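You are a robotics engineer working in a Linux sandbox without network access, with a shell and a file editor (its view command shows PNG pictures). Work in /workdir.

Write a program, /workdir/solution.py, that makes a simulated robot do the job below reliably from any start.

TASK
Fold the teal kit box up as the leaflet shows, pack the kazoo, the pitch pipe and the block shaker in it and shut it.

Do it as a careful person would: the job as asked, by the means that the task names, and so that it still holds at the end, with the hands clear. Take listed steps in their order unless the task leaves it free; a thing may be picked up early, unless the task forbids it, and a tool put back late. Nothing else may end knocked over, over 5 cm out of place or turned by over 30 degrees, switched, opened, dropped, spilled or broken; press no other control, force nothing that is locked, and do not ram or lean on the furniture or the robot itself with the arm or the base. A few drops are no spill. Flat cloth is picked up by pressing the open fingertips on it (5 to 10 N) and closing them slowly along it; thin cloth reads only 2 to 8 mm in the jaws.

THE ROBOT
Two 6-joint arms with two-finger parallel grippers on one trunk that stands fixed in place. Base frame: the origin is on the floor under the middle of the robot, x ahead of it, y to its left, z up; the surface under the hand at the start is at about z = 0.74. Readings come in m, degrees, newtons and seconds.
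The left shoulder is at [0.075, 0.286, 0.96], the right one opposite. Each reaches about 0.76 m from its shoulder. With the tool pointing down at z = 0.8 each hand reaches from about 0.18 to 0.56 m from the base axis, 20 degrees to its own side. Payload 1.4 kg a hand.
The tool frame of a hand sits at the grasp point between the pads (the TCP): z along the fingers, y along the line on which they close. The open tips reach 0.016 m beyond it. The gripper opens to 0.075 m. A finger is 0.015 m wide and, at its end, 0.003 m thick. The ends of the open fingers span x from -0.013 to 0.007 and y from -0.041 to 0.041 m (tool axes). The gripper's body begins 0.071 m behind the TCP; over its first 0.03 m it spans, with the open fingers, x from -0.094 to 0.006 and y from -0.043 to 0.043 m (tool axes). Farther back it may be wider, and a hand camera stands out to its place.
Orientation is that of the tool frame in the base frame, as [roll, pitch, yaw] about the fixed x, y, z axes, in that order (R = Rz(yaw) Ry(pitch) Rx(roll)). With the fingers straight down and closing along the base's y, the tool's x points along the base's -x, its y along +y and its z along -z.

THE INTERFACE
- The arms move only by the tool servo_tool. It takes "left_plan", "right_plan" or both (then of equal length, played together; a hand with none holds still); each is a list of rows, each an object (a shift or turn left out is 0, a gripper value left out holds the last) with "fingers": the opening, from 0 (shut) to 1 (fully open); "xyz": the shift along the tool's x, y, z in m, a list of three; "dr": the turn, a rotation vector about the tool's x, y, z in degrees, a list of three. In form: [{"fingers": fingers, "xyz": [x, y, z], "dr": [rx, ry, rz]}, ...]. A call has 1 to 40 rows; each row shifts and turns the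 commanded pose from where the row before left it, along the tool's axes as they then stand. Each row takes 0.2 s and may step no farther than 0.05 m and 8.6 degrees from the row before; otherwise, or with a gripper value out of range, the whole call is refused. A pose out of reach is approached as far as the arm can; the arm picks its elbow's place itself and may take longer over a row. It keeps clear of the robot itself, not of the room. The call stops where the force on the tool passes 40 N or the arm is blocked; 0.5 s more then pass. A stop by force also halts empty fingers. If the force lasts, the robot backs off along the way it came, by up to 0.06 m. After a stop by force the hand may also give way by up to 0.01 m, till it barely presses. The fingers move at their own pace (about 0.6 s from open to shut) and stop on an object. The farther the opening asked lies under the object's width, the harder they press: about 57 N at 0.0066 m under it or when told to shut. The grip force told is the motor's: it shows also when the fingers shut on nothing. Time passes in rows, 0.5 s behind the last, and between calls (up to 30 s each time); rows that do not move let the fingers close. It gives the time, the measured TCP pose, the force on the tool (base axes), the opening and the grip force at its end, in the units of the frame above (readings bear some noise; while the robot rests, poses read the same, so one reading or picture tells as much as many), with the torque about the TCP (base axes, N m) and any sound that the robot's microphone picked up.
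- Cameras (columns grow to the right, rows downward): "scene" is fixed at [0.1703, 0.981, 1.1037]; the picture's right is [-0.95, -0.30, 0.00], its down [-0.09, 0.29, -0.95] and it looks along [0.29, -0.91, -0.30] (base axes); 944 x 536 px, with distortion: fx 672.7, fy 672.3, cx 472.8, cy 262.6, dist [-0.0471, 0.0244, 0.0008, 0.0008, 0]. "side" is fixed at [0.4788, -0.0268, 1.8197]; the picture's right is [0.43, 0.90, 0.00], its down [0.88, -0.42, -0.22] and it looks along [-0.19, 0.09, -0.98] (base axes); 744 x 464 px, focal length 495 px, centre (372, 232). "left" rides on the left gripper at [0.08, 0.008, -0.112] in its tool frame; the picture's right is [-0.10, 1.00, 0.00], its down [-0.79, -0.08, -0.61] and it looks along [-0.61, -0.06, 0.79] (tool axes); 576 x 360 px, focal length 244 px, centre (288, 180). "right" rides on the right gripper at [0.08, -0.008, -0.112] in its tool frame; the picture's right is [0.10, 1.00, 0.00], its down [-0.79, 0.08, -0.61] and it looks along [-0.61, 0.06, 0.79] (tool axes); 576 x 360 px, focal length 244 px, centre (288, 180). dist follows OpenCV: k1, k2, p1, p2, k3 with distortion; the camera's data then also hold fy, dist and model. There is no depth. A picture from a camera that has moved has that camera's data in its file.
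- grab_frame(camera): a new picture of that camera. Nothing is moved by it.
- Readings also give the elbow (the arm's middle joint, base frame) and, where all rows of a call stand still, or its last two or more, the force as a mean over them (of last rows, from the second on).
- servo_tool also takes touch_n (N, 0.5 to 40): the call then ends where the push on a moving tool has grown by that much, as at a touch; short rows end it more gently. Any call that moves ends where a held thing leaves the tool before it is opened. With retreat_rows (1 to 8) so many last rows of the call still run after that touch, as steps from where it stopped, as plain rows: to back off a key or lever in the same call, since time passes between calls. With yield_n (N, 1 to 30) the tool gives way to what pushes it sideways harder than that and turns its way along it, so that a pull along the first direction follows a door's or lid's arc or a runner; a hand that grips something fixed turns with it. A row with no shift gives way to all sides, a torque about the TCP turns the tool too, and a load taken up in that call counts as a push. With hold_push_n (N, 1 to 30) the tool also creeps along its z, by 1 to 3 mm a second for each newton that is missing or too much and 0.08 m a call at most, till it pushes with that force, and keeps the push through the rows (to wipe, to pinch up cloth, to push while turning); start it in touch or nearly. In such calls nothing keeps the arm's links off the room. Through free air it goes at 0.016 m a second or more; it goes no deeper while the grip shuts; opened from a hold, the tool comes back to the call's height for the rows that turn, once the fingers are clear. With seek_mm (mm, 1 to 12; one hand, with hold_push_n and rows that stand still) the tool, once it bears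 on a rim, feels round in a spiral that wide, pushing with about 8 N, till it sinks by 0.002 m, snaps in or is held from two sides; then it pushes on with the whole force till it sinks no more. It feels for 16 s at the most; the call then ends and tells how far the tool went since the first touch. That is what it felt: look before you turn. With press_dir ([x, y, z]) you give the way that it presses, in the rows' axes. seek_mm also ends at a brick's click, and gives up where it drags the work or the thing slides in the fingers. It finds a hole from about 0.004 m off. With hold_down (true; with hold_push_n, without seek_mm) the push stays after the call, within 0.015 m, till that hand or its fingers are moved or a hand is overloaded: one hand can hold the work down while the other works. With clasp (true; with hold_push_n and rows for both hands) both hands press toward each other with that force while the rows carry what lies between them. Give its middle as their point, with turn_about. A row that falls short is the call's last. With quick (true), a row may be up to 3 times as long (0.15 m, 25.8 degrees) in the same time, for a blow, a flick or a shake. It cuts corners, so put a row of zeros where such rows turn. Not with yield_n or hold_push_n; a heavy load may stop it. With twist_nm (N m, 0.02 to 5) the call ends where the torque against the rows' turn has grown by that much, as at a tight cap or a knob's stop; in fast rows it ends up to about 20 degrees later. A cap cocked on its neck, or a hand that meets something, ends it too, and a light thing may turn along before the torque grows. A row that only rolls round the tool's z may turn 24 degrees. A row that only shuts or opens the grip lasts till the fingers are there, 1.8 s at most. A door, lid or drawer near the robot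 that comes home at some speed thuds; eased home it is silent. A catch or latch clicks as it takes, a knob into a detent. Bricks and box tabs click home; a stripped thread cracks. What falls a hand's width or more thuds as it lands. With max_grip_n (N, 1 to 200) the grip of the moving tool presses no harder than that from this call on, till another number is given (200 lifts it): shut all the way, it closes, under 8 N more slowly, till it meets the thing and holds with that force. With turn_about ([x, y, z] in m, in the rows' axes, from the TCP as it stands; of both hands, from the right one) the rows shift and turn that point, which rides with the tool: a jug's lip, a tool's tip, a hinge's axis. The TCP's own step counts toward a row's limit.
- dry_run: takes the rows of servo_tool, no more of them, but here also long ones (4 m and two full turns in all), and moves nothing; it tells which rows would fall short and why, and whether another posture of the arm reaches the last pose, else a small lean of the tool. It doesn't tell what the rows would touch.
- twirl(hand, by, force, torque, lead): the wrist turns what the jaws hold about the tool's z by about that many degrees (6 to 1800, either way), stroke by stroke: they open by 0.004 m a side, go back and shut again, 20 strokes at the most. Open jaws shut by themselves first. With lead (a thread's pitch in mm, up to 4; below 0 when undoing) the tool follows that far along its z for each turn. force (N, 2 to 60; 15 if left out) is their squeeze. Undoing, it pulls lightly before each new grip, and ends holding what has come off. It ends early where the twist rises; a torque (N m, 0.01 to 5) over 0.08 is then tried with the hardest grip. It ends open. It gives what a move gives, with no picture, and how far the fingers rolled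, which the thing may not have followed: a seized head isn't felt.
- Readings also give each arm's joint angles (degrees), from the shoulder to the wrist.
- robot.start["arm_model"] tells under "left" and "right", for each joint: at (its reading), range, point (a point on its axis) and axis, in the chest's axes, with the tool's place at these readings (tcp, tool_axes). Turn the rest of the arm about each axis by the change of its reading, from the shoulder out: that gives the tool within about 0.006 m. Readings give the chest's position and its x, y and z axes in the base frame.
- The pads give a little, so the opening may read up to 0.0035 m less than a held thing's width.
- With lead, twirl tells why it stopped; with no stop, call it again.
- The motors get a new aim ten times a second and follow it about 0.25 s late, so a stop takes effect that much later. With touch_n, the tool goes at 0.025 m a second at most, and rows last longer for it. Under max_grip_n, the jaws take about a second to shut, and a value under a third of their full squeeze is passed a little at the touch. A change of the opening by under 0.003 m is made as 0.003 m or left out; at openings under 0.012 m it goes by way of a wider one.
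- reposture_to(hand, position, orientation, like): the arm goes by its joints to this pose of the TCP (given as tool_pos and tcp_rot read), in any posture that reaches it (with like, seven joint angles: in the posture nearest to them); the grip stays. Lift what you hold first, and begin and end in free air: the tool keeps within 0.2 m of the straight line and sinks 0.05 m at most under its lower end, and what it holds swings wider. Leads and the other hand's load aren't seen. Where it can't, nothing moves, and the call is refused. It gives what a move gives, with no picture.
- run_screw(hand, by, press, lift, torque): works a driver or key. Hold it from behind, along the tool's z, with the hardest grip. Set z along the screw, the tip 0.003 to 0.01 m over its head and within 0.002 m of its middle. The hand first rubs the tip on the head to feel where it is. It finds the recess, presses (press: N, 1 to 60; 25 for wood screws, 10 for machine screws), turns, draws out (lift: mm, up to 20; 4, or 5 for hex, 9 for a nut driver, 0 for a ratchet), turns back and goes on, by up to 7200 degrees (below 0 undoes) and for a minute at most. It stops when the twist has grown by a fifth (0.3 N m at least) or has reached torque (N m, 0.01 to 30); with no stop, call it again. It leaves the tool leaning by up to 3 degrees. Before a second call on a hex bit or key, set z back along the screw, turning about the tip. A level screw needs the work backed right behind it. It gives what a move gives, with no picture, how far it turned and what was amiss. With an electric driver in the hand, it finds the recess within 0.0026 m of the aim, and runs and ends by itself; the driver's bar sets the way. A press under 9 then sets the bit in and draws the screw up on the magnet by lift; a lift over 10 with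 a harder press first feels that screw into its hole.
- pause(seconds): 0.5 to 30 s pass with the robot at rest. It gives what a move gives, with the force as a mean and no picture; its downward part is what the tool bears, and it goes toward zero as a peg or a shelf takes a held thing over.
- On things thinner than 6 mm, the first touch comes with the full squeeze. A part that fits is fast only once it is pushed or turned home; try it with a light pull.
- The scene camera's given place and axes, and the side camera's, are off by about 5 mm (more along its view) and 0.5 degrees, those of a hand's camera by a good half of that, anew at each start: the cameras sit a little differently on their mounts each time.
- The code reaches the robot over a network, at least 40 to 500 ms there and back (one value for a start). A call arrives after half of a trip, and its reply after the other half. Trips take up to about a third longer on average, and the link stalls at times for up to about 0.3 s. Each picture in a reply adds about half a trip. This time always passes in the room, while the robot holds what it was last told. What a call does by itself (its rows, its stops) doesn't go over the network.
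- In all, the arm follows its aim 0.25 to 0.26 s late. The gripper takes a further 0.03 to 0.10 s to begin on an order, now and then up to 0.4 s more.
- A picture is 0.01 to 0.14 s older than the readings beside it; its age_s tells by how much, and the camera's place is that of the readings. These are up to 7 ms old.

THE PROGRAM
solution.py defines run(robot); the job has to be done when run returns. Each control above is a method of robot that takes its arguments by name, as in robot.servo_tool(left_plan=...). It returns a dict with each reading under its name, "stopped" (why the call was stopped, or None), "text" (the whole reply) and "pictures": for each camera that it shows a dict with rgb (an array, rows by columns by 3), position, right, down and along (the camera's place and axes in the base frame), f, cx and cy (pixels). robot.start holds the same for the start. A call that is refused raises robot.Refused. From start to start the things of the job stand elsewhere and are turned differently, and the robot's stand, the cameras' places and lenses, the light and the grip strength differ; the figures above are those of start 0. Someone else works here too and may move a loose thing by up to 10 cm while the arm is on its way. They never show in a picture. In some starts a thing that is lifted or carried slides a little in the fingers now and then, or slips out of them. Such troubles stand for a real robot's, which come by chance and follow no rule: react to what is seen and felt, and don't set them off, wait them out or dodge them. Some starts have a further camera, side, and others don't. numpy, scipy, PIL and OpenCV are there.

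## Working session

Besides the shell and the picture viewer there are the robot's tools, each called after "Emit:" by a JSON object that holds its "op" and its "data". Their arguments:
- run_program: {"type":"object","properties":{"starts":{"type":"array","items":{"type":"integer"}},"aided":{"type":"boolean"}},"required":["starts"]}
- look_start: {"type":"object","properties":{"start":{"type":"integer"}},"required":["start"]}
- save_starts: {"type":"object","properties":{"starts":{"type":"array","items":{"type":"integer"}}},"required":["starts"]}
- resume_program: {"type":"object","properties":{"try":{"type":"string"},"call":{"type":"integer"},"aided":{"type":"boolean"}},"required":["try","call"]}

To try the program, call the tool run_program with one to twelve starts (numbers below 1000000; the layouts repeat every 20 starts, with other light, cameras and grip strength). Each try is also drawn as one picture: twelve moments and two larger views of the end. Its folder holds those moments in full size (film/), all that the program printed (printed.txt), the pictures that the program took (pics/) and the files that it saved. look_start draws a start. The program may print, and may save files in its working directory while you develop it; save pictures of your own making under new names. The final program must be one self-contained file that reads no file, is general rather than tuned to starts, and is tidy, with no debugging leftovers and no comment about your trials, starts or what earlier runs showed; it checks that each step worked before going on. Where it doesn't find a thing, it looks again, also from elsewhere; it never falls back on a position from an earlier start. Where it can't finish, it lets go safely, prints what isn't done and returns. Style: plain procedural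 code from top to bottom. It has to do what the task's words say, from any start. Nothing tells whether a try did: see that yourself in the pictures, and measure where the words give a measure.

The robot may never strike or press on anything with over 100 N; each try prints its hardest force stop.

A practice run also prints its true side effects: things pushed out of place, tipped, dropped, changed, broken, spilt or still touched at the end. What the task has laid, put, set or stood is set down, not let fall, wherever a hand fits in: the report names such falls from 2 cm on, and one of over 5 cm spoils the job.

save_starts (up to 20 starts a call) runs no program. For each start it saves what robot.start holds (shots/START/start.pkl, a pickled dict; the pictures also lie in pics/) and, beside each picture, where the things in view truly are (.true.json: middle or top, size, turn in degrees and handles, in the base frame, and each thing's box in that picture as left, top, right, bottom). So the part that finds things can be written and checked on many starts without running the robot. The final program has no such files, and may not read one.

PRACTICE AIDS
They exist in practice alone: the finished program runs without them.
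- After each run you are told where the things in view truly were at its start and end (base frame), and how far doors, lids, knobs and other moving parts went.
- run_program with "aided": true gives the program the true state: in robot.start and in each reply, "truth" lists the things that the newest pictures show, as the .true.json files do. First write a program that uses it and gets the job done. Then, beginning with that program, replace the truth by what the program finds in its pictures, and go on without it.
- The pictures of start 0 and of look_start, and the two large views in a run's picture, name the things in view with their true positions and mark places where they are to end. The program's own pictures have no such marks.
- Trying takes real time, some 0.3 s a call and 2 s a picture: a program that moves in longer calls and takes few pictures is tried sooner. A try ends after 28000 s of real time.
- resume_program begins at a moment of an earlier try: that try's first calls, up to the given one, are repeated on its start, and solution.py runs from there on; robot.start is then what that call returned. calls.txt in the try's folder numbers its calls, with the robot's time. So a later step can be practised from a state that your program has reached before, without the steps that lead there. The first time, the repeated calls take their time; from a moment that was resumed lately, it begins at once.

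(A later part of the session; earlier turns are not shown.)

```bash
cd /workdir; cat src/d_fold.py; cat src/z_dev.py; cat build.sh
```

```text
# ---------------------------------------------------------------- folding

UP = np.array([0, 0, 1.0])
STANDS = 76          # degrees at which a well creased flap stays; the card springs back from anything more
# Flaps that one hand raises from the table: the crease that it works at, and the middle of the flap's free edge.
FLAPS = {'near side': ('near side', (-126.6, 0)), 'far side': ('far side', (126.6, 0)),
         'inner wall': ('wall top', (-10, -180.8)), 'wall top': ('front wall', (-10, -138.4)), 'lid flap': ('lid flap', (0, 331.2)),
         'near wing': ('near wing', (-113.5, 226)), 'far wing': ('far wing', (113.5, 226))}


def angle(*names):
    return sum(S['angles'].get(name, 0) for name in names)


def gap_of(hand):
    return S['reply'][hand + '_finger_gap'] / MM


def pinch(hand, name, R, top, inside):
    """Pin a panel with one fingertip and bend its flap up with the other; tell the angle that it went to.

    The outer pad takes the flap's edge and the hand rolls about the inner fingertip. Each such stroke leaves the
    flap steeper; once its edge slides up the pad, closing the fingers lays it over to the angle top.
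    """
    crease, middle = FLAPS[name]
    axis = np.array([*PANELS[crease][2], 0.0])
    inward = np.cross(axis, UP)
    depth = (np.array([*PANELS[crease][1], 0]) - [*middle, 0]) @ inward
    hinge = np.array([*middle, 2.0]) + depth * inward
    edge = on_panel(name, (*middle, 0))
    outside, high = max(0, (hinge - edge) @ inward), edge[2]
    inside = min(inside, 67 - outside)
    wide = min(75, inside + outside + 9 + high / 5)
    cos, sin = np.cos(np.radians(ROLL)), np.sin(np.radians(ROLL))

    def pose(roll, gap, order, push=P['N'], z=0, side=0):
        Q = turn(axis * roll)
        return at(hinge + inside * inward + z * UP - Q @ inward * gap / 2, Q @ R, order, side * inward - push * UP)

    def pinned():
        R_now = box_frame()[1].T @ tip_pose(hand)[1]
        return (tip_in_box(hand) - hinge) @ inward + abs(R_now[:, 1] @ inward) * gap_of(hand) / 2

    def gap_at(degrees):
        if degrees < 90 + ROLL:
            return (pinned() - 2.5) * cos + depth * np.cos(np.radians(degrees - ROLL))
        slope = np.radians(176 - degrees)
        return ((pinned() - 2.5) * np.sin(slope) - CARD / 2 * np.cos(slope)) / np.sin(slope + np.radians(ROLL))

    def note(tag):
        y = box_frame()[1].T @ tip_pose(hand)[1][:, 1]; y *= np.sign(y @ inward); r = -np.degrees(np.arcsin(y[2])); F = np.array(S['reply'][hand + '_force']) @ box_frame()[1]
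        t = tip_in_box(hand) + y * gap_of(hand) / 2
        D['notes'].append(f"{tag} r{r:.0f} i{(t - hinge) @ inward:.0f} z{t[2]:.0f} g{gap_of(hand):.1f}/{S['reply'][hand + '_grasp_force']:.0f} F{F @ inward:.0f},{F[2]:.0f} A{sum(true_angles().get(c, 0) for c in {crease, name}):.0f} b{(true_box()[:2] - b0) @ inward[:2]:.0f}")

    D['notes'] = [f'a{inside:.0f}']; b0 = true_box()[:2]
    move(step=15, grip=200, **{hand: [pose(-2, wide, wide, 0, high + 20), pose(-2, wide, wide, 0, 6)]})
    settle(hand)
    move(step=3, **{hand: [pose(-2, wide, wide, 0, -1.5), pose(-2, wide, wide, 4, -1), pose(-2, wide, wide, 15)]}); note('land')
    steep = inside * cos + 0.5 * depth
    move(step=2.5, grip=15 if high < 6 else 8, rest=4, **{hand: [pose(-2, max(steep, inside + outside), steep, 16)]}); note('closed')
    rolls = np.r_[np.arange(-1.2, 4, 0.8), np.arange(4, ROLL + 0.1, 1.5)] if high < 12 else np.arange(1, ROLL + 0.1, 3)
    gaps = inside * np.cos(np.radians(rolls)) + np.sqrt(np.maximum(0, depth ** 2 - (high + inside * np.sin(np.radians(rolls))) ** 2))
    path = [pose(roll, max(steep, g), steep, side=P['side']) for roll, g in zip(rolls, gaps)]
    move(grip=P['G'], **{hand: path[:len(path) // 2]}); note('half')
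    move(rest=3, **{hand: path[len(path) // 2:]}); note('rolled')
    reached = ROLL + np.degrees(np.arcsin(min(0.7, (high + inside * sin) / depth)))
    if gap_of(hand) < steep + 2 and high > 10:
        upright = gap_at(min(top, 115))
        move(step=1, rest=4, **{hand: [pose(ROLL, upright, upright, side=P['side'])]}); note(f'upright {upright:.1f}')
        if gap_of(hand) < upright + 3:
            reached = top
            if top > 115:
                move(step=2, **{hand: [pose(ROLL, gap_at(top), None, side=P['side'])]}); note(f'pre {gap_at(top):.1f}')
                send({hand: [{'fingers': gap_at(top) / 75}] + [{}] * 6}, 13); note('over')
    S['reply'] = S['robot'].pause(seconds=14 if reached == top else 8); note('held')
    move(step=8, grip=200, **{hand: [pose(ROLL, g, g, 12) for g in np.linspace(gap_of(hand), wide, 6)[1:]]
                              + [pose(ROLL, wide, wide, 0), pose(ROLL, wide, wide, 0, 15), pose(0, wide, wide, 0, 70)]})
    log('    ', ' | '.join(D['notes']))
    return reached


ROLL = 34
P = {'N': 20, 'G': 7, 'side': 2}


def hold_down(hand, xy, R, newtons=12):
    travel(hand, at((*xy, 75), R, 0))
    move(step=20, **{hand: [at((*xy, 12), R, 0)]})
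    move(step=4, **{hand: [at((*xy, 2), R, 0), at((*xy, 2), R, 0, (0, 0, -newtons))]})


def close_on(hand, newtons):
    """Shut the fingers with this force, and tell the opening (mm) at which they stop."""
    for _ in range(3):
        before = S['reply'][hand + '_finger_gap']
        send({hand: [{'fingers': 0}]}, newtons)
        if abs(S['reply'][hand + '_finger_gap'] - before) < 0.0005:
            break
    return S['reply'][hand + '_finger_gap'] / MM


def lift(hand, height=75):
    """Take the push off and go straight up till the fingertips are this high."""
    p, R = S['hand'][hand]['goal']
    move(step=15, **{hand: [(p, R, None, np.zeros(3)), (np.r_[p[:2], TABLE_Z + height * MM], R, None, np.zeros(3))]})


def within_reach(hand, waypoints, R):
    """The orientation R, leant towards the arm's base as little as lets it reach all the waypoints' places."""
    places = [waypoint[0] for waypoint in waypoints]
    out = unit([*(np.mean(places, 0) - S['arm'][hand]['point'][0])[:2], 0])
    for lean in range(0, 70, 4):
        spare = turn(np.cross(out, UP) * (lean - 5)) @ R
        if all(joints_for(hand, p, spare, S['hand'][hand]['q'])[1] < 0.0005 for p in places):
            return turn(np.cross(out, UP) * lean) @ R
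    raise Failed(f'the {hand} hand cannot reach {places[0].round(3).tolist()}')


def fold_ear(hand, name, yaw, past=145):
    """Sweep an ear round with the shut fingers, well past its place, and keep it there till it sets."""
    across, along = np.sign(np.mean(PANELS[name][3], 0))
    radius = np.ptp(np.array(PANELS[name][3])[:, 1]) - 19

    def spot(degrees, clear=0, above=0):
        point = (across * (81.5 + 18), PANELS[name][1][1] + along * radius, -8 - clear)
        return at(on_panel(name, point, {**S['angles'], name: degrees}) + above * UP, aim(yaw), 0)

    start = angle(name)
    R = within_reach(hand, [spot(start, 22, 50), spot(90), spot(140)], spot(0)[1])
    log('   lean', np.degrees(np.arccos(-R[2, 2])))

    def pose(*where):
        return spot(*where)[0], R, 0, np.zeros(3)

    travel(hand, pose(start, 22, 50))
    move(step=10, **{hand: [pose(start, 22)]})
    move(step=6, **{hand: [pose(degrees) for degrees in np.linspace(start, past, 15)]})
    S['reply'] = S['robot'].pause(seconds=12)
    say(f'   ear {name}', [hand])
    move(step=10, **{hand: [pose(degrees) for degrees in (140, 125, 110, 95, 80)[past < 150:]] + [pose(72, 5)]})
    lift(hand)
    S['angles'][name] = 78


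def note2(hand, tag):
    y = box_frame()[1].T @ tip_pose(hand)[1][:, 1]; g = S['reply'][hand + '_finger_gap'] * 500
    say(f'{tag} O {(tip_in_box(hand) - y * g)[1:]} I {(tip_in_box(hand) + y * g)[1:]} g{2 * g:.0f} lean {np.degrees(np.arcsin(y[2])):.0f}', [])


def pull_front_wall(hand):
    """Take the inner wall by its faces, pull the front wall upright by it, and keep it so till the crease sets."""
    def pose(wall, bent, gap=0, depth=30, push=(0, 0)):
        folded = {'front wall': wall, 'wall top': 0.85 * bent, 'inner wall': 0.15 * bent}
        return at(on_panel('inner wall', (-15, -180.8 + depth, 0), folded), aim(0, (90 - wall - bent, 0)), gap, (0, *push))

    bent = angle('wall top', 'inner wall')
    travel(hand, pose(0, bent, 45, -25))
    move(step=10, **{hand: [pose(0, bent, 45)]})
    settle(hand)
    close_on(hand, 30); note2(hand, 'gripped')
    move(step=5, **{hand: [pose(90 * s, bent * (1 - s), push=(5 * s, 3 - 2 * s)) for s in np.linspace(0.125, 1, 8)]})
    S['reply'] = S['robot'].pause(seconds=8); note2(hand, 'pulled')
    move(step=8, **{hand: [pose(70, 20), pose(52, 38), pose(52, 38, 45), pose(52, 38, 45), pose(52, 38, 45, -20)]})
    note2(hand, 'let go')


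def roll_inner_wall(hand):
    """Push the inner wall over with one finger, bring the other up behind the front wall, and squeeze."""
    def pose(y, z, lean, gap, push=(0, 0), order=None):
        R = aim(0, (lean, 0))
        return at(np.array([-15, y, z]) - R[:, 1] * gap / 2, R, gap if order is None else order, (0, *push))

    move(step=12, **{hand: [pose(-145, 112, 15, 45), pose(-140, 66, 15, 45)]})
    move(step=5, angle=3, **{hand: [pose(-115, 68, 15, 50, (1, 0)), pose(-90, 74, 15, 50, (2, 0)), pose(-68, 70, 12, 50, (2, -1)), pose(-57, 57, 6, 50, (2, -3)), pose(-53, 42, 0, 50, (1, -5))]})
    for k, p in enumerate([(-53, 28, 0, 46, (0, -6)), (-64, 22, 0, 23, (0, -6)), (-64, 20, 0, 34, (0, -6)), (-68, 18, 0, 19, (0, -5)), (-68, 17, 0, 29, (0, -4)), (-69, 18, -3, 19, (0, -1))]):
        move(step=4, angle=3, grip=200, rest=1, **{hand: [pose(*p)]}); note2(hand, str(p))
    dump('half')
    for k, p in enumerate([(-72, 19, -3, 17, (0, 0), 8), (-74, 20, 0, 15, (0, 0), 8), (-75, 21, 5, 13, (0, 0), 6), (-76, 21, 10, 12, (0, 0), 6), (-77, 21, 5, 11, (0, 0), 6), (-78, 20, 0, 10, (0, 0), 5), (-78, 19, -4, 10, (0, -3), 5)]):
        move(step=4, angle=2, grip=30, rest=2, **{hand: [pose(*p)]}); note2(hand, str(p))
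    close_on(hand, 55); note2(hand, 'squeeze'); shot(hand, 'sq')
    S['reply'] = S['robot'].pause(seconds=5)
    move(rest=2, **{hand: [pose(-78, 18, 0, 10, order=60)]}); say('open', [hand])
    lift(hand, 100); shot(hand, 'up'); say('up', [hand])


def slide_box(place, spots):
    """Press a fingertip of each hand on its spot of the card, and slide the box to place (x, y, yaw)."""
    first = S['est'][BOX].copy()

    def tip(hand, share):
        origin, axes = box_frame(np.r_[np.zeros(24), first + share * (place - first)])
        return origin + axes @ [*spots[hand], 1] * MM

    leans = {hand: within_reach(hand, [[tip(hand, share) + UP * z] for share in (0, 1) for z in (0, 0.07)], R)
             for hand, R in (('left', aim(0, (-12, 0))), ('right', aim(20, (25, 0))))}
    for hand in HANDS:
        travel(hand, (tip(hand, 0) + 0.075 * UP, leans[hand], 0, np.zeros(3)))
    move(step=20, **{hand: [(tip(hand, 0) + 0.012 * UP, leans[hand], 0, np.zeros(3))] for hand in HANDS})
    move(step=3, **{hand: [(tip(hand, 0), leans[hand], 0, -push * UP) for push in (0, 5)] for hand in HANDS})
    landed = {hand: (tip_pose(hand)[0] - tip(hand, 0)) * [1, 1, 0] for hand in HANDS}
    pull = {hand: 2.5 * unit(tip(hand, 1) - tip(hand, 0)) for hand in HANDS}
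    say('landed')
    move(step=5, rest=1, **{hand: [(tip(hand, share) + landed[hand], leans[hand], 0, pull[hand] - 5 * UP)
                                   for share in np.linspace(0, 1, 5)] for hand in HANDS})
    ahead = {hand: np.zeros(3) for hand in HANDS}
    for _ in range(4):
        short = {hand: (tip(hand, 1) + landed[hand] - tip_pose(hand)[0]) * [1, 1, 0] for hand in HANDS}
        say(f'short {[(v / MM)[:2] for v in short.values()]}')
        if max(np.linalg.norm(v) for v in short.values()) < 5 * MM:
            break
        ahead = {hand: ahead[hand] + short[hand] for hand in HANDS}
        move(step=4, rest=1, **{hand: [(tip(hand, 1) + landed[hand] + ahead[hand], leans[hand], 0, pull[hand] - 5 * UP)] for hand in HANDS})
    ends = {hand: np.r_[tip_pose(hand)[0][:2], tip(hand, 1)[2]] for hand in HANDS}
    move(step=12, **{hand: [(ends[hand] + z * UP, leans[hand], 0, -push * UP) for z, push in ((0, 5), (0, 0), (0.075, 0))] for hand in HANDS})
    (a, b), (c, d) = [(ends[hand] - landed[hand])[:2] / MM for hand in HANDS], [np.array(spots[hand]) for hand in HANDS]
    yaw = np.degrees(np.angle(complex(*(a - b)) / complex(*(c - d))))
    S['est'][BOX] = *((a + b) / 2 - turn([0, 0, yaw])[:2, :2] @ (c + d) / 2), yaw
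    box_may_have_moved(6, 2)


# ---------------------------------------------------------------- DEV ONLY
import pickle, os, re, builtins
from PIL import Image, ImageDraw
np.set_printoptions(precision=1, suppress=True, linewidth=200)
TN = {'left side': 'near side', 'right side': 'far side', 'left front ear': 'near front ear', 'right front ear': 'far front ear',
      'left back ear': 'near back ear', 'right back ear': 'far back ear', 'left lid wing': 'near wing', 'right lid wing': 'far wing'}
SHORT = {'near side': 'nS', 'far side': 'fS', 'near front ear': 'nFE', 'far front ear': 'fFE', 'near back ear': 'nBE', 'far back ear': 'fBE',
         'front wall': 'FW', 'wall top': 'WT', 'inner wall': 'IW', 'back wall': 'BW', 'lid': 'L', 'near wing': 'nW', 'far wing': 'fW', 'lid flap': 'LF'}
D = {'n': 0, 'truth': {}, 'calls': 0}
def log(*a):
    with open('log.txt', 'a') as f: builtins.print(*a, file=f)
class Spy:
    def __init__(s, robot): s.r = robot; s.start = robot.start; s.Refused = robot.Refused; s.see(robot.start)
    def see(s, r):
        D['fresh'] = set()
        for t in r.get('truth') or []:
            n = t['name'].replace('teal kit box ', ''); D['truth'][TN.get(n, n)] = t; D['fresh'].add(TN.get(n, n))
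    def __getattr__(s, k):
        def f(**kw):
            r = getattr(s.r, k)(**kw); D['calls'] += 1; s.see(r)
            for l in r['text'].splitlines():
                if any(w in l for w in ('sound', 'click', 'heard', 'thud')): log('   SOUND', l)
            return r
        return f
def true_angles(): return {n: t['now'] for n, t in D['truth'].items() if 'now' in t}
def true_box():
    b = D['truth']['teal kit box']; return np.array([b['centre'][0] * 1000, b['centre'][1] * 1000, b['yaw']])
def say(tag='', hands=HANDS):
    a = ' '.join(f"{SHORT[n]}{'' if n in D['fresh'] else '?'}={v:.1f}" for n, v in true_angles().items() if abs(v) > 0.25) if D['truth'] else ''
    b = D['truth'].get('teal kit box')
    log(f"[{D['calls']}] {tag} |", a, '| box', *([true_box(), 'z%.0f t%s' % (b['centre'][2] * 1000 - 741, b['tilt'])] if b else []),
        *[f"| {h[0]} {tip_in_box(h)} g{S['reply'][h + '_finger_gap'] * 1000:.1f}/{S['reply'][h + '_grasp_force']:.0f} F{np.array(S['reply'][h + '_force']) @ box_frame()[1]}" for h in hands])
def overlay(c, p, R, ang, s=1.5):
    im = cv2.resize(c['rgb'], None, fx=s, fy=s, interpolation=cv2.INTER_CUBIC)
    for n, (A, t) in panel_frames(ang).items():
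        o = np.array(PANELS[n][3]) @ A[:, :2].T + t + np.sign((p - t) @ A[:, 2]) * CARD / 2 * A[:, 2]
        cv2.polylines(im, [np.clip(((project(c, p, R, o) + .5) * s - .5) * 8, -1e5, 1e5).astype(np.int32)], True, (255, 0, 0), 1, cv2.LINE_AA, 3)
    return im
def shot(cam, tag=''):
    c = S['robot'].grab_frame(camera=cam)['pictures'][cam]; im = c['rgb']
    if cam not in HANDS:
        o, B = box_frame(); ctr = o + B @ [0, D.get('focus', 0), 0.05]; uv = project(c, c['position'], camera_axes(c), ctr); w = 0.27 * c['f'] / np.linalg.norm(ctr - c['position'])
        im = np.array(Image.fromarray(im).resize((640, 400), Image.BICUBIC) if w > 400 else Image.fromarray(im).crop((int(uv[0] - w), int(uv[1] - w * .625), int(uv[0] + w), int(uv[1] + w * .625))).resize((640, 400), Image.BICUBIC))
    keep(im, tag)
def keep(im, tag):
    os.makedirs('v', exist_ok=True); D['n'] += 1; Image.fromarray(im).save(f"v/{D['n']:03d}_{tag.replace(' ', '_')}.png")
def start_no(): return int(re.search(r'start(\d+)', os.getcwd()).group(1))
def dump(name):
    S['calls'] = D['calls']; S['dtruth'] = D['truth']
    pickle.dump({k: v for k, v in S.items() if k != 'robot'}, open(f'st_{name}.pkl', 'wb')); log(f"== state {name} after call {D['calls']}")
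def restore(robot, path):
    S.update(pickle.load(open(path, 'rb'))); D['calls'] = S.get('calls', 99); D['truth'] = S.get('dtruth', {}); S['robot'] = Spy(robot); S.setdefault('landing', {}); [S['hand'][h].setdefault('push', np.zeros(3)) for h in HANDS]
def dev_begin(robot):
    begin(Spy(robot)); S['est'][BOX] = true_box()
    f = f'/workdir/my/cal_{start_no()}.pkl'
    if os.path.exists(f):
        S['est'], S['cov'] = pickle.load(open(f, 'rb'))
        for h in HANDS: take_up(h)
        park('right'); park('left')
        return
    park('right'); 
    for h, views in (('left', [((-20, 60, 190), aim(0), 75), ((-20, 20, 90), aim(0, (0, 10)), 75), ((0, 120, 120), aim(-70), 75), ((0, 60, 100), aim(60), 75), ((30, 150, 130), aim(-20, (10, 15)), 75)]),
                     ('right', [((-10, -60, 190), aim(40), 75), ((0, -60, 90), aim(60, (10, 0)), 75), ((-20, -20, 110), aim(100, (20, 0)), 75), ((-20, -90, 110), aim(10, (10, 10)), 75)])):
        for v in views:
            travel(h, reachable(h, *v)); c = grab(h); m = learn_mount(c); g = fit_box(c); log(h, m, g, S['fit'][3], S['fit'][4], S['est'][CAL[h]], S['est'][BOX])
        park(h)
    pickle.dump((S['est'], S['cov']), open(f, 'wb'))
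def dev_park(h):
    sg = 1 if h == 'left' else -1; p, R = S['hand'][h]['goal']
    travel(h, *([(np.r_[p[:2], 0.83], R, None, np.zeros(3))] if p[2] < 0.82 else []), (np.array([0.3, sg * 0.38, 0.94]), aim(sg * 15), 0, np.zeros(3)))
def reachable(h, xyz, R, f=None):
    p, R, f, F = at(xyz, R, f); out = unit(np.r_[(p - S['arm'][h]['point'][0])[:2], 0])
    for t in range(0, 70, 3):
        Q = turn(np.cross(out, [0, 0, 1]) * t) @ R
        if joints_for(h, p, turn(np.cross(out, [0, 0, 1]) * -4) @ Q, S['hand'][h]['q'])[1] < 0.0005: return p, Q, f, F
    raise Failed('no reach')
def run(robot):
    import traceback
    try: exp(robot)
    except Exception as e:
        log('ERR', repr(e), [f'{f.name}:{f.line[:70]}' for f in traceback.extract_tb(e.__traceback__)[1:-1]][:4])
        try: say('end'); shot('scene', 'err')
        except Exception: pass
def finger(xyz, R, gap, toward, cmd=None, push=(0, 0, 0)):
    y = R[:, 1] * np.sign(R[:, 1] @ toward)
    return at(np.array(xyz, float) - y * gap / 2, R, gap if cmd is None else cmd, push)
def stiff(h):
    q = read_joints(h); qc = inverse(h, *S['hand'][h]['command'], q)[0]
    p, R, pts, ax = forward(h, q); F = np.array(S['reply'][h + '_force']); T = np.array(S['reply'][h + '_ft_torque'])
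    tau = np.cross(ax, p - pts) @ F + ax @ T
    log('   dq', (qc - q).round(2).tolist(), 'tau', tau.round(2).tolist(), 'K', -tau / np.radians(qc - q))
#!/bin/sh
# usage: build.sh < experiment ; dev build
cd /workdir; cat src/[a-y]_*.py src/z_dev.py - > solution.py; python3 -c "import solution"
```

```bash
cd /workdir; cat exp051.py; echo -------; cat exp052.py; echo ------; cat exp043.py; echo -----; cat exp046.py; cat off.py lay.py last.sh ll.sh mont.py
```

```text
def exp(robot):
    restore(robot, '/workdir/runs/050_start13/st_wing.pkl'); D['focus'] = 0.0; S['angles'].update(true_angles())
    for h in HANDS: S['hand'][h]['doubt'] = 2
    Q = aim(0, (40, 0)); Q2 = aim(0, (55, 0))
    travel('left', at((0, 200, 120), aim(0), 75)); travel('left', at((0, 150, 130), aim(10), 75))
    c = grab('left'); box_may_have_moved(3, 1); log(fit_box(c), S['fit'][2:], S['est'][BOX])
    travel('right', at((0, -85, 90), Q, 0)); move(step=8, right=[at((0, -81, 54), Q, 0)]); settle('right')
    move(step=3, right=[at((0, -81, 47), Q, 0), at((0, -81, 47), Q, 0, (0, 0, -14))]); say('hold')
    fold_ear('left', 'near back ear', 50, 158); say('ear'); fold_ear('left', 'far back ear', 65, 160); say('ear'); S['angles'].update(true_angles())
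    def flap(t, gap=0, depth=9, pull=0, lf=None):
        lf = 70 - t / 2 if lf is None else lf
        a = {'back wall': t, 'lid': 0, 'lid flap': lf}
        way = np.array([0, np.cos(np.radians(t)), np.sin(np.radians(t))])
        return at(on_panel('lid flap', (0, 295.2 + depth, 0), a) + pull * way, turn([t + lf - 90, 0, 0]) @ aim(0, (0, -min(35, 15 + t / 3))), gap, pull * way)
    travel('left', at((0, 280, 110), aim(0), 50), flap(0, 50, 60))
    lift('right', 70); Q1 = aim(0, (30, 0)); move(step=12, right=[at((0, -25, 70), Q1, 0), at((0, -20, 10), Q1, 0)])
    move(step=3, right=[at((0, -20, 3), Q1, 0), at((0, -20, 3), Q1, 0, (0, 0, -14))]); say('hold'); dump('hold')
    move(step=10, left=[flap(0, 50)]); settle('left'); close_on('left', 25); say('gripped', ['left'])
    move(step=6, angle=3, left=[flap(t, pull=min(1.5, t / 10)) for t in (5, 10, 20, 30, 40)]); shot('scene', '40'); say('40', ['left'])
    move(step=6, angle=3, left=[flap(t, pull=1.5) for t in (50, 60, 70)]); shot('scene', '70'); say('70', ['left'])
    move(step=6, angle=3, left=[flap(t, pull=1.5) for t in (80, 90)]); shot('scene', '90'); say('90', ['left'])
    S['reply'] = S['robot'].pause(seconds=12)
    move(step=8, left=[flap(t, pull=1) for t in (80, 70, 60, 50)] + [flap(45, lf=55)] + [flap(45, 45, lf=55)] * 3 + [flap(45, 45, 60, lf=55)]); shot('scene', 'rel'); say('released', ['left'])
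    lift('right', 70); move(step=10, right=[at((0, -85, 70), Q, 0)]); move(step=8, right=[at((0, -81, 54), Q, 0)]); settle('right')
    move(step=3, right=[at((0, -81, 47), Q, 0), at((0, -81, 47), Q, 0, (0, 0, -12))]); say('hold'); dump('wall')
    def on(b, l, d, lean=-35, f=(0, 0), clear=0): return at(on_panel('lid', (0, 131.6 + d, -3.5 - clear), {'back wall': b, 'lid': l}), aim(0, (lean, 0)), 0, (0, *f))
    b0 = true_angles()['back wall']
    travel('left', at((0, 320, 190), aim(0, (-25, 0)), 0)); move(step=15, left=[on(b0, 0, 120, -45, clear=70), on(b0, 0, 120, -50, clear=15)]); say('behind', ['left'])
    move(step=6, left=[on(*p) for p in [(b0, 0, 120, -50), (55, 5, 115, -48), (62, 10, 105, -45)]]); shot('scene', 'sweep'); say('sweep', ['left'])
    move(step=6, left=[on(*p) for p in [(62, 12, 55, -45), (75, 22, 55, -40)]]); shot('scene', 'sweep2'); say('sweep2', ['left'])
    move(step=6, left=[on(*p) for p in [(91, 35, 55, -35)]]); say('35', ['left'])
    move(step=6, left=[on(*p) for p in [(91, 50, 55, -30), (91, 62, 55, -26)]]); shot('scene', '60'); say('60')
    def astride(l, gap=64, lean=None, f=(0, 0)):
        front = on_panel('lid', (0, 131.6 + 55 + (l - 60) / 5, 0), {'back wall': 90, 'lid': l})
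        if lean is None: lean = -np.degrees(np.arcsin((front[2] - 39) / (gap + 1.5)))
        R = aim(0, (lean, 0))
        return at(front + R[:, 1] * (gap / 2 + 1.5), R, gap, (0, *f))
    move(step=2.5, left=[astride(60, g, -26) for g in np.linspace(4, 64, 16)]); say('open')
    move(angle=2, step=3, left=[astride(60)]); say('astride'); shot('scene', 'astride'); dump('astride')
    def tuck(l, lf, clear=0, f=0): return at(on_panel('lid flap', (0, 295.2 + 21, -2 - clear), {'back wall': 90, 'lid': l, 'lid flap': lf}), Q2, 0, (0, f, 0))
    move(step=8, right=[at((0, -81, 48), Q, 0), at((0, -95, 58), Q, 0), at((0, -135, 90), Q2, 0)]); say('right off')
    move(step=2, left=[astride(68)]); say('68'); shot('right', 'ready')
    lf = true_angles()['lid flap']
    move(step=8, right=[tuck(68, lf, 20)]); settle('right')
    for l, a, f in ((68, lf, 0), (69, 80, 1), (70, 92, 1.5), (72, 105, 2)):
        move(step=2, right=[tuck(l, a, 0, f)], left=[astride(l, f=(-f / 2, 0))]); say(f'tuck {l} {a}')
    shot('scene', 'tucked')
    for l in (76, 80):
        move(step=2, right=[tuck(l, 105, 0, 2)], left=[astride(l, f=(-1, -1))]); say(f'down {l}')
    move(step=4, right=[tuck(80, 105, 35)], left=[astride(81, f=(0, -2))]); say('right back')
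    move(step=1.5, left=[astride(91, f=(0, -3))]); say('left down'); shot('scene', 'down')
    move(step=10, right=[at((0, -110, 95), Q, 0), at((0, -60, 90), Q, 0)])
    move(step=2, right=[at((0, -60, 47), Q, 0, (0, 0, -2))], rest=1); say('press')
    lift('left', 130); say('left off')
    S['reply'] = S['robot'].pause(seconds=12); say('waited')
    move(step=3, right=[at((0, -60, 120), Q, 0)], rest=1); say('up', ['right'])
    for k in range(3): S['reply'] = S['robot'].pause(seconds=20); say('end', [])
    shot('scene', 'end')
-------
def exp(robot):
    restore(robot, '/workdir/runs/051_start13/st_astride.pkl'); D['focus'] = 0.0; S['angles'].update(true_angles())
    Q = aim(0, (40, 0)); S['est'][25] += 4
    def astride(l, gap=64, lean=None, f=(0, 0)):
        front = on_panel('lid', (0, 131.6 + 55 + (l - 60) / 5, 0), {'back wall': 90, 'lid': l})
        if lean is None: lean = -np.degrees(np.arcsin((front[2] - 39) / (gap + 1.5)))
        R = aim(0, (lean, 0))
        return at(front + R[:, 1] * (gap / 2 + 1.5) - [0, 4, 0], R, gap, (0, *f))
    def over(l, a, lean, gap, up=0, f=(0, 0), order=None):
        R = aim(0, (lean, 0)); top = on_panel('lid', (0, 295.2 - a, -1.5 - up), {'back wall': 90, 'lid': l})
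        return at(top - R[:, 1] * (gap / 2), R, gap if order is None else order, (0, *f))
    move(step=8, right=[at((0, -81, 48), Q, 0), at((0, -95, 58), Q, 0), at((0, -135, 90), Q, 0)]); say('right off')
    move(step=2, left=[astride(66)]); say('66')
    move(step=10, right=[at((0, -135, 140), Q, 50), over(61, 12, 40, 50, 20)]); settle('right'); shot('right', 'ready'); shot('scene', 'ready'); say('ready')
    for p in [(62, 14, 45, 45), (66, 16, 50, 36), (70, 19, 52, 28), (74, 20, 52, 26), (78, 20, 50, 26), (82, 20, 48, 26)]:
        move(step=2, angle=3, rest=1, right=[over(*p, f=(1.5, -1))], left=[astride(p[0] + 2, f=(-1, 0))]); say(str(p))
    shot('scene', 'tucked'); shot('right', 'tucked')
    for p in [(83, 20, 35, 26), (84, 20, 20, 26), (85, 20, 10, 26)]:
        move(step=2, angle=3, rest=1, right=[over(*p, f=(0, -1))], left=[astride(p[0] + 2, f=(-1, 0))]); say(str(p))
    move(step=2, rest=1, right=[over(85, 20, 10, g) for g in (20, 14, 8, 2)]); say('shut')
    for l in (88, 91, 92):
        move(step=2, rest=1, right=[over(l, 20, 10, 2, f=(0, -3))], left=[astride(l, f=(-1, 0))]); say(f'down {l}')
    shot('scene', 'down'); dump('down')
    S['reply'] = S['robot'].pause(seconds=12); say('waited')
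    move(step=5, left=[astride(90, 72)]); lift('left', 130); say('left off')
    move(step=3, right=[over(90, 20, 10, 2, 70)], rest=1); say('up', ['right'])
    for k in range(3): S['reply'] = S['robot'].pause(seconds=20); shot('scene', 'end') if k == 2 else 0; say('end', [])
------
def exp(robot):
    restore(robot, '/workdir/runs/039_start13/st_lidflap.pkl'); D['focus'] = 0.08; S['angles'].update(true_angles())
    P['G2'] = 14
    for name, yaw, a, over in (('lid flap', 0, 37, 17), ('near wing', -90, 44, 23)):
        x, y = FLAPS[name][1]; P['a'] = a
        travel('left', at((x * 0.5, y - (60 if not x else 0), 80), aim(yaw), 75))
        c = grab('left'); box_may_have_moved(3, 1); log(fit_box(c), S['fit'][2:], S['est'][BOX])
        pinch('left', name, aim(yaw), over); say(name); S['angles'].update(true_angles())
    Q = aim(0, (40, 0))
    travel('right', at((0, -85, 90), Q, 0)); move(step=8, right=[at((0, -81, 54), Q, 0)]); settle('right')
    move(step=3, right=[at((0, -81, 47), Q, 0), at((0, -81, 47), Q, 0, (0, 0, -14))]); say('hold')
    fold_ear('left', 'near back ear', 50, 165); say('ear'); fold_ear('left', 'far back ear', 65, 165); say('ear'); S['angles'].update(true_angles())
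    def flap(t, gap=0, depth=9):
        a = {'back wall': 0, 'lid': t, 'lid flap': 95 - t / 6}
        return at(on_panel('lid flap', (0, 295.2 + depth, 0), a), turn([t + a['lid flap'] - 90, 0, 0]) @ aim(0, (0, -15)), gap)
    travel('left', at((0, 250, 110), aim(0), 45), flap(0, 45, 70))
    lift('right', 70); Q1 = aim(0, (30, 0)); move(step=12, right=[at((0, -25, 70), Q1, 0), at((0, -20, 10), Q1, 0)])
    move(step=3, right=[at((0, -20, 3), Q1, 0), at((0, -20, 3), Q1, 0, (0, 0, -14))]); say('hold'); dump('hold')
    move(step=10, left=[flap(0, 45)]); settle('left'); close_on('left', 25); say('gripped', ['left'])
    move(step=6, angle=3, left=[flap(t) for t in (5, 10, 20, 30, 40, 48)]); say('48', ['left'])
    S['reply'] = S['robot'].pause(seconds=8)
    move(step=8, left=[flap(t) for t in (40, 30, 22)] + [flap(22, 45)] * 3 + [flap(22, 45, 60)]); say('released', ['left']); dump('released')
    R = aim(0, (-40, 0))
    travel('left', at((0, 310, 130), aim(0, (-15, 0)), 0), at((0, 335, 80), R, 0))
    move(step=12, left=[at((0, 325, 8), R, 0), at((0, 290, 7), R, 0)])
    def end(t, m): return at(on_panel('lid', (0, 295.2, -3), {'back wall': .45 * t, 'lid': .55 * t}) + m * np.array([0, -.34, -.94]), R, 0)
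    for ps in ([(12, 30), (18, 30), (30, 30)], [(45, 30), (60, 30), (72, 30)]):
        move(step=6, left=[end(*p) for p in ps]); say(str(ps[-1]), ['left'])
    def on(b, l, d, lean=-35, f=(0, 0)): return at(on_panel('lid', (0, 131.6 + d, -3.5), {'back wall': b, 'lid': l}), aim(0, (lean, 0)), 0, (0, *f))
    for ps in ([(35, 42, 90, -45), (38, 42, 35, -48)], [(50, 40, 35, -45), (65, 38, 35, -40)], [(80, 36, 35, -35), (93, 35, 35, -30, (-1.5, 0))]):
        move(step=6, left=[on(*p) for p in ps]); say(str(ps[-1]), ['left']); shot('scene', 'push')
    S['reply'] = S['robot'].pause(seconds=10)
    move(step=8, left=[on(75, 30, 40, -40), on(55, 25, 45, -50), on(35, 15, 55, -60)]); say('let go', ['left']); shot('scene', 'letgo'); dump('wall')
    lift('right', 70); move(step=10, right=[at((0, -85, 70), Q, 0)]); move(step=8, right=[at((0, -81, 54), Q, 0)]); settle('right')
    move(step=3, right=[at((0, -81, 47), Q, 0), at((0, -81, 47), Q, 0, (0, 0, -12))]); say('hold')
    for ps in ([(55, 25, 45, -50), (75, 30, 45, -40), (92, 35, 45, -30)], [(92, 48, 45, -30)], [(92, 58, 45, -25)], [(92, 66, 45, -20)]):
        move(step=6, left=[on(*p) for p in ps]); say(str(ps[-1]), ['left'])
    shot('scene', 'half'); dump('half')
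    move(step=6, right=[at((0, -81, 48), Q, 0), at((0, -95, 58), Q, 0), at((0, -140, 90), Q, 0)]); say('right off')
    for ps in ([(92, 74, 45, -15)], [(92, 80, 45, -10)], [(92, 86, 45, -10)], [(92, 90, 45, -10, (0, -5))]):
        move(step=4, left=[on(*p) for p in ps]); say(str(ps[-1]), ['left'])
    shot('scene', 'down'); lift('left', 90); say('released'); park('right'); dump('down')
    R = aim(0)
    travel('left', at((0, -60, 100), R, 0)); move(step=5, left=[at((0, -60, 48), R, 0), at((0, -60, 48), R, 0, (0, 0, -12))], rest=3); say('pressed'); lift('left', 120)
    S['reply'] = S['robot'].pause(seconds=10); say('end'); shot('scene', 'end')
-----
def exp(robot):
    restore(robot, '/workdir/runs/043_start13/st_hold.pkl'); D['focus'] = 0.0; S['angles'].update(true_angles())
    Q = aim(0, (40, 0)); Q2 = aim(0, (55, 0))
    def flap(t, gap=0, depth=9, lf=None):
        a = {'back wall': 0, 'lid': t, 'lid flap': 95 - t * 1.05 if lf is None else lf}
        return at(on_panel('lid flap', (0, 295.2 + depth, 0), a), turn([t + a['lid flap'] - 90, 0, 0]) @ aim(0, (0, -15)), gap)
    move(step=10, left=[flap(0, 45)]); settle('left'); close_on('left', 25); say('gripped', ['left'])
    move(step=6, angle=3, left=[flap(t) for t in (5, 10, 20, 30, 40, 50)]); say('50', ['left'])
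    S['reply'] = S['robot'].pause(seconds=12)
    move(step=8, left=[flap(t, lf=l) for t, l in ((40, 50), (30, 55), (22, 60))] + [flap(22, 45, lf=60)] * 3 + [flap(22, 45, 60, 60)]); say('released', ['left'])
    R = aim(0, (-40, 0))
    travel('left', at((0, 330, 130), aim(0, (-15, 0)), 0), at((0, 360, 80), R, 0))
    move(step=12, left=[at((0, 345, 8), R, 0), at((0, 290, 7), R, 0)])
    def end(t, m): return at(on_panel('lid', (0, 295.2, -3), {'back wall': .45 * t, 'lid': .55 * t}) + m * np.array([0, -.34, -.94]), R, 0)
    move(step=6, left=[end(*p) for p in [(12, 30), (18, 30), (30, 30), (45, 30), (60, 30), (72, 30)]]); say('72', ['left'])
    def on(b, l, d, lean=-35, f=(0, 0)): return at(on_panel('lid', (0, 131.6 + d, -3.5), {'back wall': b, 'lid': l}), aim(0, (lean, 0)), 0, (0, *f))
    move(step=6, left=[on(*p) for p in [(35, 42, 90, -45), (38, 42, 35, -48), (50, 40, 35, -45), (65, 38, 35, -40), (80, 36, 35, -35), (93, 35, 35, -30, (-1.5, 0))]]); say('up', ['left'])
    S['reply'] = S['robot'].pause(seconds=10)
    move(step=8, left=[on(75, 30, 40, -40), on(55, 25, 45, -50), on(35, 15, 55, -60)]); say('let go', ['left']); shot('scene', 'letgo')
    lift('right', 70); move(step=10, right=[at((0, -85, 70), Q, 0)]); move(step=8, right=[at((0, -81, 54), Q, 0)]); settle('right')
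    move(step=3, right=[at((0, -81, 47), Q, 0), at((0, -81, 47), Q, 0, (0, 0, -12))]); say('hold'); dump('wall')
    move(step=6, left=[on(*p) for p in [(55, 25, 55, -50), (75, 30, 55, -40), (91, 35, 55, -35), (91, 50, 55, -30), (91, 62, 55, -26)]]); say('60')
    def astride(l, gap=64, lean=None, f=(0, 0)):
        front = on_panel('lid', (0, 131.6 + 55 + (l - 60) / 5, 0), {'back wall': 90, 'lid': l})
        if lean is None: lean = -np.degrees(np.arcsin((front[2] - 39) / (gap + 1.5)))
        R = aim(0, (lean, 0))
        return at(front + R[:, 1] * (gap / 2 + 1.5), R, gap, (0, *f))
    move(step=2.5, left=[astride(60, g, -26) for g in np.linspace(4, 64, 16)]); say('open')
    move(angle=2, step=3, left=[astride(60)]); say('astride'); shot('scene', 'astride'); dump('astride')
    def tuck(l, lf, clear=0, f=0): return at(on_panel('lid flap', (0, 295.2 + 21, -2 - clear), {'back wall': 90, 'lid': l, 'lid flap': lf}), Q2, 0, (0, f, 0))
    move(step=8, right=[at((0, -81, 48), Q, 0), at((0, -95, 58), Q, 0), at((0, -135, 90), Q2, 0)]); say('right off')
    move(step=2, left=[astride(68)]); say('68'); shot('right', 'ready')
    lf = true_angles()['lid flap']
    move(step=8, right=[tuck(68, lf, 20)]); settle('right')
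    for l, a, f in ((68, lf, 0), (69, 80, 1), (70, 92, 1.5), (72, 105, 2)):
        move(step=2, right=[tuck(l, a, 0, f)], left=[astride(l, f=(-f / 2, 0))]); say(f'tuck {l} {a}')
    shot('scene', 'tucked')
    for l in (76, 80):
        move(step=2, right=[tuck(l, 105, 0, 2)], left=[astride(l, f=(-1, -1))]); say(f'down {l}')
    move(step=4, right=[tuck(80, 105, 35)], left=[astride(81, f=(0, -2))]); say('right back')
    move(step=1.5, left=[astride(91, f=(0, -3))]); say('left down'); shot('scene', 'down')
    move(step=10, right=[at((0, -110, 95), Q, 0), at((0, -60, 90), Q, 0)])
    move(step=2, right=[at((0, -60, 47), Q, 0, (0, 0, -2))], rest=1); say('press')
    lift('left', 130); say('left off')
    S['reply'] = S['robot'].pause(seconds=12); say('waited')
    move(step=3, right=[at((0, -60, 120), Q, 0)], rest=1); say('up', ['right'])
    for k in range(3): S['reply'] = S['robot'].pause(seconds=20); say('end', [])
    shot('scene', 'end')
# offline helper: loads the dev build without a robot
import pickle,numpy as np
exec(''.join(open(f).read() for f in sorted(__import__('glob').glob('/workdir/src/*.py'))))
class Fake:
    def __init__(s,n): s.start=pickle.load(open(f'/workdir/shots/{n}/start.pkl','rb'))
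import json, glob, numpy as np, cv2
import solution as s
def things(k):
    T = {}
    for f in glob.glob(f'shots/{k}/pics/*.true.json'):
        d = json.load(open(f))
        for t in (d if isinstance(d, list) else d['things']): T[t['name']] = t
    return T
if __name__ == '__main__':
    W, H, sc = 400, 330, 310
    big = np.full((4 * H, 5 * W, 3), 255, np.uint8)
    for k in range(20):
        T = things(k); im = big[k // 5 * H:(k // 5 + 1) * H, k % 5 * W:(k % 5 + 1) * W]
        px = lambda p: np.array([W / 2 - p[1] * sc, H - 10 - p[0] * sc]).astype(int)
        def poly(P, c): cv2.polylines(im, [np.array([px(p) for p in P], np.int32)], True, c, 1, cv2.LINE_AA)
        b = T['teal kit box']; R = s.turn([0, 0, b['yaw']])[:2, :2]; o = np.array(b['centre'][:2])
        for n, p in s.PANELS.items(): poly(np.array(p[3]) / 1000 @ R.T + o, (128, 128, 0))
        for n, t in T.items():
            if 'kit box' in n or 'size' not in t: continue
            Q = s.turn([0, 0, t['yaw']])[:2, :2]; h = np.array(t['size'][:2]) / 2
            poly(np.array([[-1, -1], [1, -1], [1, 1], [-1, 1]]) * h @ Q.T + t['centre'][:2], (0, 0, 200) if n in ('kazoo', 'pitch pipe', 'block shaker') else (90, 90, 90))
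        for sg in (1, -1):
            cv2.circle(im, tuple(int(v) for v in px((0.06, sg * 0.3))), 8, (0, 0, 0), -1); cv2.circle(im, tuple(int(v) for v in px((0.06, sg * 0.3))), int(0.5 * sc), (200, 200, 200), 1)
        poly([(0.13, 0.38), (0.13, -0.38), (0, -0.38), (0, 0.38)], (0, 0, 0))
        cv2.putText(im, str(k), (5, 20), 0, 0.6, (0, 0, 0)); cv2.rectangle(im, (0, 0), (W - 1, H - 1), (0, 0, 0))
        l = T.get('leaflet', {'centre': [0, 0], 'yaw': 0}); lb = (np.array(l['centre'][:2]) - o) @ R
        print(k, (o * 1000).round(), b['yaw'], 'leaflet in box', (lb * 1000).round(), round(l['yaw'] - b['yaw'] + 90), [(n[:3], ((np.array(T[n]['centre'][:2]) - o) @ R * 1000).round().astype(int).tolist()) for n in ('kazoo', 'pitch pipe', 'block shaker') if n in T])
    cv2.imwrite('my/lay.png', big)
#!/bin/sh
# last.sh [cols] [w]: print log of newest run, montage of its v/ pictures
rm -f /workdir/my/m.png; d=$(ls -dt /workdir/runs/* | head -1); echo $d; cat $d/log.txt; ls $d/v/*.png >/dev/null 2>&1 && python3 /workdir/mont.py ${1:-3} ${2:-512} $d/v/*.png
#!/bin/sh
./last.sh $1 $2 | sed 's/[nf]S[?]*=[0-9.]* //g;s/FW[?]*=[0-9.]* //;s/.FE[?]*=[0-9.]* //g;s/WT[?]*=[0-9.]* IW[?]*=[0-9.]* //'
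import sys,glob
from PIL import Image,ImageDraw
def mont(files,out,cols=3,w=576,crop=None):
    ims=[]
    for f in files:
        im=Image.open(f).convert('RGB')
        if crop: im=im.crop(crop)
        im=im.resize((w,int(im.height*w/im.width)),Image.LANCZOS)
        ImageDraw.Draw(im).text((3,3),f.split('/')[-1],fill=(255,255,0))
        ims.append(im)
    h=max(i.height for i in ims)
    W=Image.new('RGB',(w*cols,h*((len(ims)+cols-1)//cols)))
    for k,i in enumerate(ims):W.paste(i,((k%cols)*w,(k//cols)*h))
    W.save(out)
if __name__=='__main__':
    a=sys.argv[1:];crop=None
    if a[0].startswith('crop='):crop=tuple(map(int,a.pop(0)[5:].split(',')))
    mont(a[2:],'/workdir/my/m.png',int(a[0]),int(a[1]),crop)
```

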